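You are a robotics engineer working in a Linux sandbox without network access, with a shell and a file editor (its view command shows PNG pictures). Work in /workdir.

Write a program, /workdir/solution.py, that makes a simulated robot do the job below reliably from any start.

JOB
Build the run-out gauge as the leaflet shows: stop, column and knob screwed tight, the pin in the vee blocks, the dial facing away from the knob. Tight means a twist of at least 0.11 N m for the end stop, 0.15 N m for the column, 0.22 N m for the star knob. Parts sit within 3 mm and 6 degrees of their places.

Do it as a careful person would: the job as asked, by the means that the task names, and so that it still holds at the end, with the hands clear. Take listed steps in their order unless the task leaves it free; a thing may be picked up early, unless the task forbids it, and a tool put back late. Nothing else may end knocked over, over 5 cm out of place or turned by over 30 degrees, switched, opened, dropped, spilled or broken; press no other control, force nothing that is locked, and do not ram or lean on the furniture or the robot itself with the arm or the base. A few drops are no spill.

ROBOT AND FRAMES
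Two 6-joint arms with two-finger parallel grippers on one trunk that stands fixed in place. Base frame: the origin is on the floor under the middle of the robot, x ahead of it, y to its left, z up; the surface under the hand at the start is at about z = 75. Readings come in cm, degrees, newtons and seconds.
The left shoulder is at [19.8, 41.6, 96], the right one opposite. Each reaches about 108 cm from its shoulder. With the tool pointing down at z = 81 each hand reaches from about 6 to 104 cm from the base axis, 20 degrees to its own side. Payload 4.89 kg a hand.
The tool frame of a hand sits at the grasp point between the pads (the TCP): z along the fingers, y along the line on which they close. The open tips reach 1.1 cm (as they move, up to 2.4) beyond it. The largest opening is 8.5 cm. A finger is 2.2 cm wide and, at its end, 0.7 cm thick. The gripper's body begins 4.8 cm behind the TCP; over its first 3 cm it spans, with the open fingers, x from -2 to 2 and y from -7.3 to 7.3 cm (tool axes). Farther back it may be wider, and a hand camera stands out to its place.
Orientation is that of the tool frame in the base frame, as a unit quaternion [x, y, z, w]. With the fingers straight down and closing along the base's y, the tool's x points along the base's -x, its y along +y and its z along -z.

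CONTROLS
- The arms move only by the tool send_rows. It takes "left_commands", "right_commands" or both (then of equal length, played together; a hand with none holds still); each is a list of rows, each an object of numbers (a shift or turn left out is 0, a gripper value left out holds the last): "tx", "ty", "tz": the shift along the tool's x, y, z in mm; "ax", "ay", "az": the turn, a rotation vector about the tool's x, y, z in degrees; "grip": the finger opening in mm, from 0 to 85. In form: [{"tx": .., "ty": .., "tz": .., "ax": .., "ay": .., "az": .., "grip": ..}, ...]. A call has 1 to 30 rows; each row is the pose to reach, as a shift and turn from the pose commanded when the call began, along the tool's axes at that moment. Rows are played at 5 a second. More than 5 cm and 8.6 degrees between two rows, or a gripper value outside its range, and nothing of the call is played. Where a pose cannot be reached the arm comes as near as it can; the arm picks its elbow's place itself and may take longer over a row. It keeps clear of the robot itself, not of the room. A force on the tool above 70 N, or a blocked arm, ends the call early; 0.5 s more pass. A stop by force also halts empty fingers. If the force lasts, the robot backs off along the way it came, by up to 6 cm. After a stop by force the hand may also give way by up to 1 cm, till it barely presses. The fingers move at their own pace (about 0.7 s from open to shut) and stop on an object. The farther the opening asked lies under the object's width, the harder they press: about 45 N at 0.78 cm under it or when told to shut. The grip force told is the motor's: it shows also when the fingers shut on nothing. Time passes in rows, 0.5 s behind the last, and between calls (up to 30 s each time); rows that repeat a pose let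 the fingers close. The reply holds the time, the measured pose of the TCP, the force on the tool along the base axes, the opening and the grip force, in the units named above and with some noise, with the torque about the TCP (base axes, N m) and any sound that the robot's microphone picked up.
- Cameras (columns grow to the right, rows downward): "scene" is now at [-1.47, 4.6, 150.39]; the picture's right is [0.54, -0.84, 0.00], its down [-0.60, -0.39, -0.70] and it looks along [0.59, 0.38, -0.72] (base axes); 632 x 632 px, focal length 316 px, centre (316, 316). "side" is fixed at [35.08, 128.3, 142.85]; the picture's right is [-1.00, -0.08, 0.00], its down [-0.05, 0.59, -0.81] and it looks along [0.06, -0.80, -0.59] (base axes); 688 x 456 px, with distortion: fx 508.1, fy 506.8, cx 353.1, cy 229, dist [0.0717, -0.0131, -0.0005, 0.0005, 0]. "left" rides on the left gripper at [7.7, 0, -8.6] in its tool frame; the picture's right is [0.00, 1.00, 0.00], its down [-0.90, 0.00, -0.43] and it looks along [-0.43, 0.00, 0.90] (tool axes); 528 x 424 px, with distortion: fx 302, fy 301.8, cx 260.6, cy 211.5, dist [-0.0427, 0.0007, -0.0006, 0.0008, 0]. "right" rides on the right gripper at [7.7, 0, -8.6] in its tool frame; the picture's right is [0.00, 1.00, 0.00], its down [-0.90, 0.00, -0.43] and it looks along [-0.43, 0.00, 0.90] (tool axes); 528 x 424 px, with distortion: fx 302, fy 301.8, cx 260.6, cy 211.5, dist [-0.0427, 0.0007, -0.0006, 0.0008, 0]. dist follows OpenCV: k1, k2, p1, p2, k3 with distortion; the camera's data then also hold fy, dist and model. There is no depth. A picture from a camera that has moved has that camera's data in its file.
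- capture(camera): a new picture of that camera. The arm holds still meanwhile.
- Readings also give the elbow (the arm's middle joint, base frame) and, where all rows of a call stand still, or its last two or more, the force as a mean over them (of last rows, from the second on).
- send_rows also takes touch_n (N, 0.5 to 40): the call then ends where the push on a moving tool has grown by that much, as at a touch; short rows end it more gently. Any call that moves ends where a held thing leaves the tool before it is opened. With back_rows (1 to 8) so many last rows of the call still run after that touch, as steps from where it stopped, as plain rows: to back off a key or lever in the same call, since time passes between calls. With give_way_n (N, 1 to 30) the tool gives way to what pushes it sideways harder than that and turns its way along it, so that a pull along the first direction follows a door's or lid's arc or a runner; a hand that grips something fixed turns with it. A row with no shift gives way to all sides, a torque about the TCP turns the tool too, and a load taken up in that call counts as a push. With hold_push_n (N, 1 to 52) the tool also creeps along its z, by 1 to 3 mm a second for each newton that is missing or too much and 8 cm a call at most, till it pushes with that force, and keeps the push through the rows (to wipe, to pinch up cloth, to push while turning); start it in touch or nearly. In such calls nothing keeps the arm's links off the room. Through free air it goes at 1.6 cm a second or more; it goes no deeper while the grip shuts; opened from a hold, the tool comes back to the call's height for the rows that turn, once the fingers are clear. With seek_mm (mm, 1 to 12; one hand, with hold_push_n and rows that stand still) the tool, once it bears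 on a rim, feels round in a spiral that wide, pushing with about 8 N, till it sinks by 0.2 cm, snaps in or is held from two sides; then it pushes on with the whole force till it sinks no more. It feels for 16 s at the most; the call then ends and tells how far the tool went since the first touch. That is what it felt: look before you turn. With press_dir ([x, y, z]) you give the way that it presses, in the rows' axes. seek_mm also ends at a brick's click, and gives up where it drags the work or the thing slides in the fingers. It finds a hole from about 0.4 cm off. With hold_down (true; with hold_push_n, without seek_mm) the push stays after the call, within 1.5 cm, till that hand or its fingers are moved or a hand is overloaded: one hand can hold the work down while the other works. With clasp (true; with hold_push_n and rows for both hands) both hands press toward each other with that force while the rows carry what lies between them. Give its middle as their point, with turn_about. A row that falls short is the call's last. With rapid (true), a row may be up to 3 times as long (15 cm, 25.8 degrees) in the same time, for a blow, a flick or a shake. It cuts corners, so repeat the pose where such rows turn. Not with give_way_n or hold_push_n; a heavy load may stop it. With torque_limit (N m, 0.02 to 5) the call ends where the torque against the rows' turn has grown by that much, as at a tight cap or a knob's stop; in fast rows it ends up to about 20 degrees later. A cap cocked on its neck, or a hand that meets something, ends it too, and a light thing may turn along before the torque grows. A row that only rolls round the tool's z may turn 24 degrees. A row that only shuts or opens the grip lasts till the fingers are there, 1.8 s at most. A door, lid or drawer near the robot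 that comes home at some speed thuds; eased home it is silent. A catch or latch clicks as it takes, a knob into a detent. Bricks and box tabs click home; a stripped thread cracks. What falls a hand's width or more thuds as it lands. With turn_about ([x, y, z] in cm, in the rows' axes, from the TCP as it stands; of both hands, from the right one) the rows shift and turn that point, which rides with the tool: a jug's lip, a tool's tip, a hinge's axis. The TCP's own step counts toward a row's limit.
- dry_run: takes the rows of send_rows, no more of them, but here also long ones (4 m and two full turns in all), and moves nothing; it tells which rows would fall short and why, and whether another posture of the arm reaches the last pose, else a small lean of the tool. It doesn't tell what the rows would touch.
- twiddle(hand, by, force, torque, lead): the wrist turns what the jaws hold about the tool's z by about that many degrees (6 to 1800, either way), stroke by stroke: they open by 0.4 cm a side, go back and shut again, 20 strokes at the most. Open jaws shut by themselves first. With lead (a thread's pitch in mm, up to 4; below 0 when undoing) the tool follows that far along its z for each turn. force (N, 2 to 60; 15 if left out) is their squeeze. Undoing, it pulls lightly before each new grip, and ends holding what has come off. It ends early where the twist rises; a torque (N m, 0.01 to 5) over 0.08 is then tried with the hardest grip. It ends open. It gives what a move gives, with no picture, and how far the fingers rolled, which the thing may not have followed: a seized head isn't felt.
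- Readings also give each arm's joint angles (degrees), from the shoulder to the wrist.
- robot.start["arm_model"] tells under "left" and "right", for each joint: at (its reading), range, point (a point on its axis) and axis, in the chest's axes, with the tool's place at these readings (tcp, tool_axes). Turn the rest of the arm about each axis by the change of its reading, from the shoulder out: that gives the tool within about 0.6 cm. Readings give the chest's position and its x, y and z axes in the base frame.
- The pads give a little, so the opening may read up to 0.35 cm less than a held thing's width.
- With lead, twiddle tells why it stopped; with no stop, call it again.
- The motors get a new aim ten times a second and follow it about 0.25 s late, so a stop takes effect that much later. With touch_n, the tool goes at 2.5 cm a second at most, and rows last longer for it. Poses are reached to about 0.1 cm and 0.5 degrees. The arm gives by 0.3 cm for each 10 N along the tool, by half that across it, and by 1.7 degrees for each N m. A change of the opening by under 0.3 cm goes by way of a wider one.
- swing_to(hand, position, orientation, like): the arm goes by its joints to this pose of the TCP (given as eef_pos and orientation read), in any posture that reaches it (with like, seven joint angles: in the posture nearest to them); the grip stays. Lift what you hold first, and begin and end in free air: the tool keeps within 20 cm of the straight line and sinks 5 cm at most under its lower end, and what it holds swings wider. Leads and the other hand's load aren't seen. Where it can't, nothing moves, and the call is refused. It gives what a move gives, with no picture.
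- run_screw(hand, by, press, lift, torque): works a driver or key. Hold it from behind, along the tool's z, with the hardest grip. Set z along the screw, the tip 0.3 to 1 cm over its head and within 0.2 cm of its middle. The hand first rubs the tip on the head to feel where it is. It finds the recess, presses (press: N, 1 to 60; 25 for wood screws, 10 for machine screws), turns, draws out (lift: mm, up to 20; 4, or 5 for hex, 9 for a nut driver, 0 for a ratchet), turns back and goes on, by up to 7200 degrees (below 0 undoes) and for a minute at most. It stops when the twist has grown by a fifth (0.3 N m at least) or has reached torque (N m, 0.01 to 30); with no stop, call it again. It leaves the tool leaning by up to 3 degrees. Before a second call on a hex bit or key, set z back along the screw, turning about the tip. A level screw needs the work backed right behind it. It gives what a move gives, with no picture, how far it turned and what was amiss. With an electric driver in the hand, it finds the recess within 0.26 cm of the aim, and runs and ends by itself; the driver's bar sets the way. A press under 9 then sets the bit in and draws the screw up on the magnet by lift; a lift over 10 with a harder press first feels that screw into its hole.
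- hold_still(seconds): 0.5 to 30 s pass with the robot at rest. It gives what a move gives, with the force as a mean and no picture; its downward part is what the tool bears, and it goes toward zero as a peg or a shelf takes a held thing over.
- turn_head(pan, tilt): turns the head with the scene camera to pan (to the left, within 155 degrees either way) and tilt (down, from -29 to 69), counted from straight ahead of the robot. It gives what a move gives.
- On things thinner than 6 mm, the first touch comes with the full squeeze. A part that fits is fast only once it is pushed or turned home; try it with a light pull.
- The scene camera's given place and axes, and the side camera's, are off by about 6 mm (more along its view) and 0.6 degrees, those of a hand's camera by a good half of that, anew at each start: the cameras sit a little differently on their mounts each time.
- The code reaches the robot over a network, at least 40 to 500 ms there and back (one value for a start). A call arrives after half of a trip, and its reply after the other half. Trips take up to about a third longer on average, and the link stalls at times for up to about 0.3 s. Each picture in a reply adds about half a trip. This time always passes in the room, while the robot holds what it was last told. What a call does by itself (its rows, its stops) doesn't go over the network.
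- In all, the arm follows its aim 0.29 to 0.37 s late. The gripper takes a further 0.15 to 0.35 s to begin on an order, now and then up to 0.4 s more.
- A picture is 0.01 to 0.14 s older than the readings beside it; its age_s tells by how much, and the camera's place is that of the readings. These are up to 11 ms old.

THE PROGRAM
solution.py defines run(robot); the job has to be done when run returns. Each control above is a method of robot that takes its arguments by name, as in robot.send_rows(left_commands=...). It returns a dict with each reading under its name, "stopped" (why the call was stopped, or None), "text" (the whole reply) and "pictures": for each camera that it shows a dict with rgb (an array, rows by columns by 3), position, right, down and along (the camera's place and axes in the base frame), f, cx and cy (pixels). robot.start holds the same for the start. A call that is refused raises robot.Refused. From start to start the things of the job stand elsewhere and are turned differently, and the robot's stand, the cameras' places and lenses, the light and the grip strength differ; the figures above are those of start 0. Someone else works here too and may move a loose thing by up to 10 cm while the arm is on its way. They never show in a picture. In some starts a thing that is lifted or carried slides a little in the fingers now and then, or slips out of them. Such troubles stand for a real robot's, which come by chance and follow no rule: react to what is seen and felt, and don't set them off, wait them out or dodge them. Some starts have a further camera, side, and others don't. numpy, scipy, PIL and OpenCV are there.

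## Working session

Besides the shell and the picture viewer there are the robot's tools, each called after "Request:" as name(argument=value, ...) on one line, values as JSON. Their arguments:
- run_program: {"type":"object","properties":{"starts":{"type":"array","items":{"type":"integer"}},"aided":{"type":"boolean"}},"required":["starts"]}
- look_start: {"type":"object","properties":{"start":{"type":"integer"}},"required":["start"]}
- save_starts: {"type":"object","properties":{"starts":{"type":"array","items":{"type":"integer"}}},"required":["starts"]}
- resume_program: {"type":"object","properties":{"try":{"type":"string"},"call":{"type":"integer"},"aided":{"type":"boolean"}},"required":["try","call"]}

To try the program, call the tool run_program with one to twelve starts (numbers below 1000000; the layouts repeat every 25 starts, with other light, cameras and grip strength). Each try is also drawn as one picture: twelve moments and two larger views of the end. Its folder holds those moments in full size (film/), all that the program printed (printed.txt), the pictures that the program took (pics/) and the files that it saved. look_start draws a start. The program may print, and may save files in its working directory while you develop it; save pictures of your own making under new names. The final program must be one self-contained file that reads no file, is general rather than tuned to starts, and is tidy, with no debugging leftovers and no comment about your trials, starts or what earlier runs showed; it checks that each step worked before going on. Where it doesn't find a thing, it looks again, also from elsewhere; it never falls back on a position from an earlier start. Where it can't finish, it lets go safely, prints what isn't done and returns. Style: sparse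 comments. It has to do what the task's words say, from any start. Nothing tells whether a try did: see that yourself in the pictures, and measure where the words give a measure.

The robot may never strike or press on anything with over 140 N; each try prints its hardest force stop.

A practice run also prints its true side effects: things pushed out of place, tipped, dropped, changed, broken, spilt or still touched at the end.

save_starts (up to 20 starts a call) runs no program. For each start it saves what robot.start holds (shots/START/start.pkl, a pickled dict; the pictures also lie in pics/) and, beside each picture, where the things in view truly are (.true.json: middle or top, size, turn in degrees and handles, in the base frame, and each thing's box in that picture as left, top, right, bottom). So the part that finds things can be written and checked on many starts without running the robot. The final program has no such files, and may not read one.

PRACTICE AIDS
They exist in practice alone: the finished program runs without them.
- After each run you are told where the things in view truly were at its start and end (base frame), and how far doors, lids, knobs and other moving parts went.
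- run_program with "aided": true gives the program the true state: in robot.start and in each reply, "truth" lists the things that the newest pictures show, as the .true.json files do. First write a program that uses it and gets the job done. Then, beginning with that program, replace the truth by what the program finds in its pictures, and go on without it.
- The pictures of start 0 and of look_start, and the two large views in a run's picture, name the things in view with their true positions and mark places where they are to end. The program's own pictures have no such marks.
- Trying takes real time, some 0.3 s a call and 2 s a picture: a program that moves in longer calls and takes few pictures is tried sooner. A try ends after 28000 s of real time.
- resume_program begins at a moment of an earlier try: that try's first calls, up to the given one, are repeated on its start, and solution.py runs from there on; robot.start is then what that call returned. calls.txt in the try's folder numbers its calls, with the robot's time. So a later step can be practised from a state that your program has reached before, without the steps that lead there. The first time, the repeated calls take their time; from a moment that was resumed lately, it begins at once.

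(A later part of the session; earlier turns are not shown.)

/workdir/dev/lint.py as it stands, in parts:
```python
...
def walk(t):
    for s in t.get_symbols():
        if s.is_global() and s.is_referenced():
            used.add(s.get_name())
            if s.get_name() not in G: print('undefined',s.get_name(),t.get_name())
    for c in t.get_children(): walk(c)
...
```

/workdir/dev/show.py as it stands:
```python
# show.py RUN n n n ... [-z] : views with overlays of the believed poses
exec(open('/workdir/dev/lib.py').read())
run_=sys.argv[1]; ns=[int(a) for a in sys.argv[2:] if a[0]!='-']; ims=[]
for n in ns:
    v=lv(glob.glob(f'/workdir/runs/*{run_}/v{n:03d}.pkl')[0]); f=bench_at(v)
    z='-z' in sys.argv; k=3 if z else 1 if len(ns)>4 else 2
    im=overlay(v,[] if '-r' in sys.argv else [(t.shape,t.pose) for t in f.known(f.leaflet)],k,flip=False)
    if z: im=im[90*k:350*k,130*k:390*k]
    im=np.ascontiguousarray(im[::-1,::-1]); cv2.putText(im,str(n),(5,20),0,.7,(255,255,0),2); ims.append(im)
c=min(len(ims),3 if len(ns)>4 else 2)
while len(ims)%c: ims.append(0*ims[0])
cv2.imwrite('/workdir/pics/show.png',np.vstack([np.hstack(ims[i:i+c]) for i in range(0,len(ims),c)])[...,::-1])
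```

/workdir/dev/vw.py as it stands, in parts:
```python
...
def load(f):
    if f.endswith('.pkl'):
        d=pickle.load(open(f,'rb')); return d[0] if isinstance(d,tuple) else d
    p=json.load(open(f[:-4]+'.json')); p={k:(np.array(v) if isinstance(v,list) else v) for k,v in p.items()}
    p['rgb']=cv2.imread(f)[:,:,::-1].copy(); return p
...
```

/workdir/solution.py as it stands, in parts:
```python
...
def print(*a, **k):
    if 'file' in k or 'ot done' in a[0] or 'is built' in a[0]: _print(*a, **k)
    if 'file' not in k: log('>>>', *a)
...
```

Request:
run_program(starts=[81,85,86,87,89,90])

```text
start 81: the program ran to its end; ended at 1741 s after 674 calls; force stops 0; side effects: none; picture: runs/028_start81/film.png
truly, at the start (base frame, cm): gauge base middle [70.2, -9.4, 76.8], turned -141.0 degrees; vee block middle [82.2, 19.5, 77.1], turned -83.0 degrees; vee block middle [79.8, 12.7, 77.1], turned -37.0 degrees; setting pin middle [90.6, 8.0, 75.6], turned -84.0 degrees; guide rod middle [51.6, -25.7, 79.6], turned -125.0 degrees; thick spacer middle [41.1, -5.0, 75.7], turned -102.0 degrees; thin spacer middle [57.1, -18.7, 75.5], turned 132.0 degrees; gauge arm middle [76.4, 25.0, 75.6], turned 135.0 degrees; washer middle [48.8, -29.6, 80.4], turned -125.0 degrees; stem bush middle [64.4, -27.6, 76.0], turned 18.0 degrees; dial indicator middle [40.3, -22.1, 75.8], turned -49.0 degrees; end stop middle [62.2, 9.3, 77.1], turned -175.0 degrees; column middle [97.7, 19.2, 79.1], turned -111.0 degrees; star knob middle [69.3, 10.2, 76.3], turned 24.0 degrees; parts holder middle [48.4, -30.2, 77.6], turned -125.0 degrees
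truly, at the end (base frame, cm): gauge base middle [70.2, -9.4, 76.8], turned -141.0 degrees; vee block middle [65.9, -6.7, 78.4], turned -142.0 degrees; vee block middle [68.6, -4.6, 78.4], turned 38.0 degrees; setting pin middle [67.3, -5.6, 80.5], turned -52.0 degrees; guide rod middle [74.0, -14.1, 80.5], turned -113.0 degrees; thick spacer middle [71.3, -10.7, 81.3], turned -149.0 degrees; thin spacer middle [71.3, -10.7, 82.5], turned 117.0 degrees; gauge arm middle [70.7, -9.9, 83.6], turned -141.0 degrees; washer middle [71.3, -10.7, 84.4], turned -114.0 degrees; stem bush middle [67.3, -5.7, 84.0], turned 45.0 degrees; dial indicator middle [67.2, -5.7, 85.7], turned -141.0 degrees; end stop middle [70.0, -3.5, 79.6], turned -130.0 degrees; column middle [71.3, -10.7, 81.7], turned -126.0 degrees; star knob middle [71.3, -10.7, 85.9], turned -30.0 degrees
The gauge is built.

start 85: the program ran to its end; ended at 2030 s after 835 calls; force stops 0; side effects: none; picture: runs/028_start85/film.png
truly, at the start (base frame, cm): gauge base middle [48.2, 43.3, 76.8], turned 146.0 degrees; vee block middle [34.8, 58.7, 77.1], turned 30.0 degrees; vee block middle [40.4, 66.7, 77.1], turned 30.0 degrees; setting pin middle [44.9, 59.8, 75.6], turned 28.0 degrees; guide rod middle [59.6, 13.3, 79.6], turned -93.0 degrees; thick spacer middle [75.4, 4.8, 75.7], turned 138.0 degrees; thin spacer middle [50.8, 15.8, 75.5], turned -109.0 degrees; gauge arm middle [57.7, 69.8, 75.6], turned 131.0 degrees; washer middle [59.3, 8.5, 80.4], turned -93.0 degrees; stem bush middle [47.2, 21.9, 76.0], turned 31.0 degrees; dial indicator middle [49.2, -2.4, 75.8], turned -37.0 degrees; end stop middle [36.0, 66.9, 77.1], turned 7.0 degrees; column middle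 [62.0, 22.9, 79.1], turned -99.0 degrees; star knob middle [54.3, 21.2, 76.3], turned -18.0 degrees; parts holder middle [59.2, 7.8, 77.6], turned -93.0 degrees
truly, at the end (base frame, cm): gauge base middle [48.2, 43.3, 76.8], turned 146.0 degrees; vee block middle [52.3, 46.3, 78.4], turned -33.0 degrees; vee block middle [49.4, 48.2, 78.4], turned -33.0 degrees; setting pin middle [50.8, 47.3, 80.5], turned 57.0 degrees; guide rod middle [44.9, 38.3, 80.5], turned -68.0 degrees; thick spacer middle [47.3, 41.9, 81.3], turned -165.0 degrees; thin spacer middle [47.3, 41.8, 82.5], turned -76.0 degrees; gauge arm middle [47.9, 42.8, 83.6], turned 146.0 degrees; washer middle [47.2, 41.9, 84.4], turned 36.0 degrees; stem bush middle [50.9, 47.3, 84.0], turned -147.0 degrees; dial indicator middle [50.9, 47.3, 85.7], turned 146.0 degrees; end stop middle [53.8, 45.3, 79.6], turned 14.0 degrees; column middle [47.3, 41.9, 81.7], turned -68.0 degrees; star knob middle [47.3, 41.9, 85.9], turned 68.0 degrees
The gauge is built.

start 86: the program ran to its end; ended at 1367 s after 560 calls; force stops 0; side effects: none; picture: runs/028_start86/film.png
truly, at the start (base frame, cm): gauge base middle [67.8, -4.3, 76.8], turned -162.0 degrees; vee block middle [80.7, 6.9, 77.1], turned -40.0 degrees; vee block middle [85.5, 20.8, 77.1], turned -9.0 degrees; setting pin middle [76.2, 8.2, 75.6], turned -54.0 degrees; guide rod middle [57.7, -27.3, 79.6], turned -129.0 degrees; thick spacer middle [39.2, -17.9, 75.7], turned -10.0 degrees; thin spacer middle [63.5, -40.3, 75.5], turned -38.0 degrees; gauge arm middle [96.3, 1.5, 75.6], turned 132.0 degrees; washer middle [54.7, -31.0, 80.4], turned -129.0 degrees; stem bush middle [47.3, -24.2, 76.0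], turned 19.0 degrees; dial indicator middle [69.1, -28.2, 75.8], turned -131.0 degrees; end stop middle [51.8, -18.1, 77.1], turned 135.0 degrees; column middle [83.9, -13.3, 79.1], turned -175.0 degrees; star knob middle [55.8, -13.5, 76.3], turned -8.0 degrees; parts holder middle [54.2, -31.6, 77.6], turned -129.0 degrees
truly, at the end (base frame, cm): gauge base middle [67.8, -4.3, 76.8], turned -162.0 degrees; vee block middle [67.9, 0.8, 78.4], turned 18.0 degrees; vee block middle [64.7, -0.3, 78.4], turned 18.0 degrees; setting pin middle [66.4, 0.3, 80.5], turned -72.0 degrees; guide rod middle [69.7, -10.0, 80.5], turned -105.0 degrees; thick spacer middle [68.4, -5.9, 81.3], turned 10.0 degrees; thin spacer middle [68.4, -5.9, 82.5], turned -3.0 degrees; gauge arm middle [68.0, -4.9, 83.6], turned -162.0 degrees; washer middle [68.4, -5.9, 84.4], turned -90.0 degrees; stem bush middle [66.4, 0.3, 84.0], turned 34.0 degrees; dial indicator middle [66.4, 0.3, 85.7], turned -162.0 degrees; end stop middle [69.6, 1.4, 79.6], turned 157.0 degrees; column middle [68.4, -5.9, 81.7], turned 169.0 degrees; star knob middle [68.4, -5.9, 85.9], turned -55.0 degrees
The gauge is built.

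start 87: the program ran to its end; ended at 2354 s after 984 calls; force stops 0; side effects: none; picture: runs/028_start87/film.png
truly, at the start (base frame, cm): gauge base middle [50.3, 42.3, 76.8], turned 40.0 degrees; vee block middle [38.7, 67.6, 77.1], turned -32.0 degrees; vee block middle [47.5, 76.7, 77.1], turned 26.0 degrees; setting pin middle [30.7, 66.4, 75.6], turned -12.0 degrees; guide rod middle [52.7, 12.7, 79.6], turned -88.0 degrees; thick spacer middle [35.9, 41.1, 75.7], turned 87.0 degrees; thin spacer middle [61.8, 2.8, 75.5], turned -180.0 degrees; gauge arm middle [60.0, 60.4, 75.6], turned -65.0 degrees; washer middle [52.9, 7.9, 80.4], turned -88.0 degrees; stem bush middle [59.4, 19.4, 76.0], turned 24.0 degrees; dial indicator middle [51.0, 21.6, 75.8], turned 63.0 degrees; end stop middle [36.0, 75.7, 77.1], turned -139.0 degrees; column middle [41.7, 20.8, 79.1], turned 86.0 degrees; star knob middle [32.2, 28.2, 76.3], turned 85.0 degrees; parts holder middle [52.9, 7.2, 77.6], turned -88.0 degrees; outer plate middle [56.0, 97.4, 77.0], turned 0.0 degrees
truly, at the end (base frame, cm): gauge base middle [50.3, 42.3, 76.8], turned 39.0 degrees; vee block middle [54.7, 39.7, 78.4], turned -141.0 degrees; vee block middle [52.0, 37.6, 78.4], turned 40.0 degrees; setting pin middle [53.2, 38.6, 80.6], turned 127.0 degrees; guide rod middle [46.5, 46.9, 80.6], turned -45.0 degrees; thick spacer middle [49.2, 43.7, 81.3], turned 81.0 degrees; thin spacer middle [49.2, 43.7, 82.4], turned -138.0 degrees; gauge arm middle [49.9, 42.8, 83.6], turned 40.0 degrees; washer middle [51.0, 39.8, 84.0], turned -41.0 degrees; stem bush middle [59.4, 19.4, 76.0], turned 24.0 degrees; dial indicator middle [51.0, 21.6, 75.8], turned 63.0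 degrees; end stop middle [50.6, 36.4, 79.6], turned 179.0 degrees; column middle [49.2, 43.6, 81.7], turned 114.0 degrees; star knob middle [32.2, 28.2, 76.3], turned 85.0 degrees
Not done: washer, star knob, stem bush, dial indicator

start 89: the program ran to its end; ended at 1352 s after 568 calls; force stops 0; side effects: none; picture: runs/028_start89/film.png
truly, at the start (base frame, cm): gauge base middle [73.0, 0.2, 76.8], turned 72.0 degrees; vee block middle [63.9, 20.5, 77.1], turned -78.0 degrees; vee block middle [72.1, 33.6, 77.1], turned -40.0 degrees; setting pin middle [83.8, 28.6, 75.6], turned -75.0 degrees; guide rod middle [56.9, -22.6, 79.6], turned -137.0 degrees; thick spacer middle [44.0, 1.2, 75.7], turned -168.0 degrees; thin spacer middle [38.6, -27.8, 75.5], turned -16.0 degrees; gauge arm middle [91.2, 15.2, 75.6], turned 150.0 degrees; washer middle [53.3, -25.9, 80.4], turned -137.0 degrees; stem bush middle [47.1, -17.3, 76.0], turned -49.0 degrees; dial indicator middle [58.2, -7.5, 75.8], turned 120.0 degrees; end stop middle [81.9, 15.8, 77.1], turned -124.0 degrees; column middle [60.6, 13.8, 79.1], turned -84.0 degrees; star knob middle [54.3, -3.1, 76.3], turned -81.0 degrees; parts holder middle [52.8, -26.3, 77.6], turned -137.0 degrees; leaflet middle [96.2, -11.1, 88.3], turned -132.0 degrees
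truly, at the end (base frame, cm): gauge base middle [73.0, 0.2, 76.8], turned 71.0 degrees; vee block middle [78.0, 0.2, 78.4], turned -108.0 degrees; vee block middle [76.9, -3.0, 78.4], turned 72.0 degrees; setting pin middle [77.4, -1.4, 80.5], turned -18.0 degrees; guide rod middle [67.3, 2.1, 80.5], turned -98.0 degrees; thick spacer middle [71.4, 0.7, 81.3], turned -160.0 degrees; thin spacer middle [71.3, 0.7, 82.5], turned 15.0 degrees; gauge arm middle [72.4, 0.3, 83.6], turned 71.0 degrees; washer middle [71.3, 0.6, 84.4], turned -96.0 degrees; stem bush middle [77.5, -1.4, 84.0], turned -40.0 degrees; dial indicator middle [77.5, -1.3, 85.7], turned 73.0 degrees; end stop middle [76.4, -4.7, 79.6], turned -136.0 degrees; column middle [71.3, 0.7, 81.7], turned -64.0 degrees; star knob middle [71.3, 0.7, 85.9], turned -90.0 degrees
The gauge is built.

start 90: the program ran to its end; ended at 1305 s after 510 calls; force stops 0; side effects: none; picture: runs/028_start90/film.png
truly, at the start (base frame, cm): gauge base middle [50.1, 37.8, 76.8], turned 117.0 degrees; vee block middle [30.9, 56.7, 77.1], turned 6.0 degrees; vee block middle [28.3, 67.0, 77.1], turned 23.0 degrees; setting pin middle [38.2, 59.1, 75.6], turned 20.0 degrees; guide rod middle [51.8, 16.5, 79.6], turned -107.0 degrees; thick spacer middle [60.6, 18.1, 75.7], turned 113.0 degrees; thin spacer middle [29.2, 14.8, 75.5], turned 101.0 degrees; gauge arm middle [51.9, 75.3, 75.6], turned 30.0 degrees; washer middle [50.5, 11.9, 80.4], turned -107.0 degrees; stem bush middle [29.9, 9.9, 76.0], turned -158.0 degrees; dial indicator middle [38.1, 14.2, 75.8], turned 18.0 degrees; end stop middle [51.5, 59.7, 77.1], turned 58.0 degrees; column middle [39.6, 79.8, 79.1],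 turned 74.0 degrees; star knob middle [28.7, 35.4, 76.3], turned 112.0 degrees; parts holder middle [50.3, 11.2, 77.6], turned -107.0 degrees; leaflet middle [75.6, 28.8, 88.3], turned -92.0 degrees
truly, at the end (base frame, cm): gauge base middle [50.1, 37.8, 76.8], turned 117.0 degrees; vee block middle [53.5, 41.5, 78.4], turned 118.0 degrees; vee block middle [55.1, 38.5, 78.4], turned -62.0 degrees; setting pin middle [54.3, 40.0, 80.5], turned 28.0 degrees; guide rod middle [44.7, 35.1, 80.5], turned -52.0 degrees; thick spacer middle [48.5, 37.1, 81.3], turned 138.0 degrees; thin spacer middle [48.5, 37.0, 82.5], turned 156.0 degrees; gauge arm middle [49.5, 37.5, 83.6], turned 117.0 degrees; washer middle [48.5, 37.0, 84.4], turned -75.0 degrees; stem bush middle [54.3, 40.0, 84.0], turned -117.0 degrees; dial indicator middle [54.4, 40.0, 85.7], turned 117.0 degrees; end stop middle [55.9, 36.9, 79.6], turned 52.0 degrees; column middle [48.5, 37.0, 81.7], turned 42.0 degrees; star knob middle [48.5, 37.0, 85.9], turned 73.0 degrees
The gauge is built.
```

```bash
cd /workdir; grep ">>>" runs/028_*/log.txt | grep -v "is in place\|is built" | sed 's/runs.028_start//; s/log.txt://; s/; the comm.*//' | cut -c1-130; awk '/==== PART washer/{f=1} f' runs/028_start87/log.txt | head -24 | cut -c1-200
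```

```text
81/  70    123 >>> INJECTED base (69.47 -5.21 75.00 y-154.3 t0.0)
81/ 100    185 >>> With the end stop: the right camera could not be checked against the base.
81/ 136    235 >>> With the end stop: the right camera could not be checked against the base.
81/ 162    283 >>> INJECTED drop end stop (66.00 -4.51 97.37 y166.4 t168.3)
81/ 162    283 >>> With the end stop: the held thing left the tool.
81/ 351    837 >>> INJECTED drop setting pin (73.21 -3.45 87.30 y-149.1 t166.0)
81/ 351    837 >>> With the setting pin: the held thing left the tool.
81/ 525   1308 >>> INJECTED drop washer (63.87 -18.58 88.35 y138.7 t180.0)
81/ 525   1308 >>> With the washer: the held thing left the tool.
81/ 594   1596 >>> INJECTED slip stem bush 1.693088924299501
81/ 594   1596 >>> With the stem bush: the held thing left the tool.
85/  74    115 >>> INJECTED base (41.96 37.48 75.00 y141.6 t0.0)
85/  92    165 >>> INJECTED drop end stop (38.57 37.11 97.47 y-175.7 t170.2)
85/  92    165 >>> With the end stop: the held thing left the tool.
85/ 221    577 >>> INJECTED drop vee block (38.23 57.79 82.54 y-162.1 t165.4)
85/ 221    577 >>> With the vee block: the held thing left the tool.
85/ 308    737 >>> INJECTED drop thick spacer (72.55 18.38 82.54 y-175.0 t179.7)
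85/ 308    737 >>> With the thick spacer: the held thing left the tool.
85/ 387    875 >>> INJECTED drop gauge arm (56.64 61.03 82.92 y-134.2 t179.9)
85/ 387    875 >>> With the gauge arm: the held thing left the tool.
85/ 419    926 >>> INJECTED holder (54.69 12.32 75.00 y-81.9 t0.0)
85/ 422    930 >>> With the washer: it is no longer where it was.
85/ 437    956 >>> With the washer: stopped in row 17 (left hand): the held thing left the tool
85/ 534   1252 >>> With the star knob: it is no longer where it was.
85/ 568   1303 >>> With the star knob: it did not stay where it was put.
85/ 645   1612 >>> With the stem bush: stopped in row 8 (left hand): the held thing left the tool
85/ 664   1640 >>> With the stem bush: stopped in row 1 (left hand): the held thing left the tool
85/ 741   1864 >>> With the stem bush: it would not go in.
86/ 170    511 >>> INJECTED slip vee block 4.798735995442334
86/ 170    511 >>> With the vee block: the held thing left the tool.
86/ 272    686 >>> INJECTED slip setting pin 1.6674528676669635
86/ 272    686 >>> With the setting pin: the held thing left the tool.
86/ 401    914 >>> INJECTED slip washer 3.4279594654014702
86/ 401    914 >>> With the washer: the held thing left the tool.
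86/ 462   1172 >>> With the stem bush: the fingers shut on nothing.
87/ 157    552 >>> INJECTED drop vee block (54.07 48.11 88.58 y-144.1 t179.8)
87/ 157    552 >>> With the vee block: the held thing left the tool.
87/ 249    736 >>> INJECTED drop thick spacer (37.43 41.58 82.28 y178.1 t179.6)
87/ 249    736 >>> With the thick spacer: the held thing left the tool.
87/ 324    894 >>> INJECTED drop gauge arm (58.12 55.23 82.58 y-125.5 t179.8)
87/ 324    894 >>> With the gauge arm: the held thing left the tool.
87/ 386   1018 >>> INJECTED drop washer (50.98 40.30 90.80 y-159.9 t179.6)
87/ 386   1018 >>> With the washer: the held thing left the tool.
87/ 526   1313 >>> With the washer: there is no room to work on it.
87/ 671   1648 >>> With the washer: there is no room to work on it.
87/ 983   2349 >>> Stopped: the washer could not be found.
87/ 984   2354 >>> Not done: washer, star knob, stem bush, dial indicator
89/ 114    318 >>> INJECTED drop column (63.84 10.89 82.48 y-179.3 t179.6)
89/ 114    318 >>> With the column: the held thing left the tool.
89/ 163    495 >>> INJECTED slip guide rod 2.2880383596454728
89/ 163    495 >>> With the guide rod: the held thing left the tool.
89/ 247    640 >>> INJECTED slip vee block 1.7147157318830606
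89/ 247    640 >>> With the vee block: the held thing left the tool.
89/ 314    743 >>> INJECTED slip setting pin 3.6407412954279543
89/ 314    743 >>> With the setting pin: the held thing left the tool.
89/ 429    932 >>> INJECTED holder (48.89 -21.16 75.00 y-147.1 t0.0)
89/ 432    936 >>> With the washer: it is no longer where it was.
90/  68    110 >>> INJECTED base (51.86 30.94 75.00 y106.1 t0.0)
90/  87    163 >>> INJECTED drop end stop (54.41 36.20 88.82 y175.5 t176.1)
90/  87    163 >>> With the end stop: the held thing left the tool.
90/ 151    488 >>> INJECTED slip guide rod 4.675592858913766
90/ 151    488 >>> With the guide rod: the held thing left the tool.
90/ 197    564 >>> INJECTED slip vee block 1.044054611053571
90/ 197    564 >>> With the vee block: the held thing left the tool.
90/ 314    776 >>> With the thin spacer: stopped in row 1 (left hand): the held thing left the tool
 374    988 ==== PART washer (52.80 8.00 80.20 y-88.3 t0.0) seat (49.18 43.72 84.20 y39.4 t0.0) cpu 50
 374    988   plan left grip 0 tilt 0 (52.80 8.00 82.58 y166.7 t180.0) seat (49.18 43.72 84.20 y-50.6 t0.0)
 377    997   view 66 left (52.59 7.90 89.44 y166.6 t179.5)
 377    997   nearby washer r 1.2 score 0.60 0.60 (52.80 8.00 80.20 y-88.3 t0.0) -> (52.92 8.01 80.20 y-87.6 t0.0) 
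 377    997   plan left grip 0 tilt 0 (52.92 8.01 82.58 y167.4 t180.0) seat (49.18 43.72 84.20 y-50.6 t0.0)
 379   1003     send_rows {'touch_n': 8} |  | pos [53.04, 7.97, 83.17] F [-0.2, 0.6, -0.5] M [-0.04, 0.04, 0.0] gap 3.98
 383   1009   took washer gap 2.48 F [-0.4  0.8  0.4] grip 38.9
 386   1018 >>> INJECTED drop washer (50.98 40.30 90.80 y-159.9 t179.6)
 386   1018 >>> With the washer: the held thing left the tool.
 390   1023   view 67 left (48.24 42.68 93.28 y-137.7 t177.6)
 393   1028   view 68 left (48.14 44.28 93.02 y141.7 t177.2)
 393   1028   nearby base r 4 score 0.46 0.46 (50.26 42.41 75.00 y39.4 t0.0) -> (50.25 42.40 75.00 y39.4 t0.0) 
 393   1028   sweep washer [67, 68] ['0.13 (49.91 33.11 77.50 y-0.0 t0.0)', '0.12 (50.06 32.86 78.30 y-81.2 t49.9)', '0.11 (50.81 51.59 78.42 y-38.7 t54.3)']
 393   1028   over_seat washer 0.04 (49.25 43.79 85.40 y39.8 t0.0)
 393   1028   inspect washer [49.27 43.66 90.45] False None
 396   1036   view 69 left (47.33 43.27 96.89 y-178.3 t174.6)
 396   1036   sweep washer [69] ['0.23 (48.17 23.96 75.95 y-9.7 t52.8)', '0.23 (48.02 24.34 76.01 y174.7 t52.4)', '0.19 (59.01 20.36 75.41 y-11.7 t18.7)']
 399   1041   view 70 left (47.14 23.57 87.60 y-162.9 t177.4)
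 402   1047   view 71 left (47.80 25.11 87.78 y116.7 t177.6)
 402   1047   sweep washer [70, 71] ['0.21 (59.32 19.64 75.24 y-113.5 t11.9)', '0.18 (50.24 23.43 75.81 y31.3 t40.2)', '0.17 (59.15 19.86 75.00 y0.9 t0.0)']
 402   1047   inspect washer [48.25 23.82 76.07] False None
 402   1047   sweep washer [69] ['0.19 (59.01 20.36 75.41 y-11.7 t18.7)', '0.17 (58.87 20.47 75.64 y-170.9 t31.3)', '0.14 (58.94 20.45 75.49 y-57.9 t21.5)']
 405   1054   view 72 left (57.98 20.10 87.78 y-162.1 t177.6)
 408   1060   view 73 left (58.49 21.46 87.67 y118.0 t177.5)
```

```bash
cd /workdir && python3 dev/show.py 028_start87 67 68 -z -r; cat > dev/cov.py <<'E'
import sys,glob,pickle,ast
cur={}
for d in sum([glob.glob('/workdir/runs/%s_start*'%r) for r in sys.argv[1:]],[]):
    try: hit=pickle.load(open(d+'/cov.pkl','rb'))
    except Exception: continue
    L=open(d+'/solution.py').read().split('\n'); fn=''
    for i,l in enumerate(L,1):
        if l.strip().startswith('def '): fn=l.strip().split('(')[0][4:]
        if i in hit: cur[fn,l.strip()]=1
src=''.join(open(p).read() for p in sorted(glob.glob('/workdir/src/p*.py'))); L=src.split('\n')
st={n.lineno for f in ast.walk(ast.parse(src)) if isinstance(f,ast.FunctionDef) for n in ast.walk(f) if isinstance(n,ast.stmt) and n is not f and not (isinstance(n,ast.Expr) and isinstance(n.value,ast.Constant)) and not isinstance(n,ast.FunctionDef)}
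fn=''; start=[i for i,l in enumerate(L,1) if l.startswith('class Rig')][0]
for i,l in enumerate(L,1):
    if l.strip().startswith('def '): fn=l.strip().split('(')[0][4:]
    if i in st and i>start and (fn,l.strip()) not in cur: print(fn,'|',l.strip()[:110])
E
python3 dev/cov.py 028
```

```text
call | raise Trouble(f'{control} was refused: {refusal}')
settle | raise Trouble(stopped)
part | return next(part for part in self.parts if part.name == name)
drive | hand.unreached.append(way[-1][-1])
drive | raise FellShort('the arm fell short')
go | raise Trouble(f'no way is clear for the {hand.side} arm')
way_home | raise Trouble(f'the {hand.side} arm is hemmed in')
survey | raise Trouble('the base was not found')
survey | raise Trouble('the parts holder was not found')
survey | self.hunt(part, views)
find_leaflet | self.rig.call('turn_head', pan=pan + turn, tilt=tilt)
find_leaflet | raise Trouble('the leaflet was not found')
find_holder | return False
inspect | part.pose, part.last_seen = None, part.pose[:3, 3]
build | continue
review | part.last_seen = part.pose[:3, 3]
review | faulty.append(part)
review | print(f'The {part.name} needs another go.')
review | part.fitted = False
captive | knob = self.part('star knob')
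captive | return knob.fitted and level_gap(part.seat[:3, 3], knob.seat[:3, 3]) < 1.5
fit_part | raise Trouble(f'the {part.name} could not be fitted')
approach | seen = True
approach | raise Trouble('no grasp could be settled on')
reach | part.snags.append(plan.pick)
reach | hand.line(stand_off(part, plan.pick))
reach | raise Trouble('the fingers met something')
take | raise Trouble('the grasp failed')
pick | raise Trouble(stopped)
check_load | raise Trouble('it is no longer held right')
check_base | raise Trouble('the base was not found again')
goal | raise Trouble(stopped)
lower | raise Trouble('it is no longer held right')
screw | raise Trouble(stopped or 'it did not get tight')
turning | raise Trouble(stopped)
turning | raise Trouble('it does not face away from the knob')
let_go | print(f'Setting down the {part.name}: {trouble}.')
let_go | hand.line(raised(hand.pose, TABLE - hand.pose[2, 3]), .2, touch_n=4)
let_go | hand.set_opening(hand.gap + SLACKEN)
```

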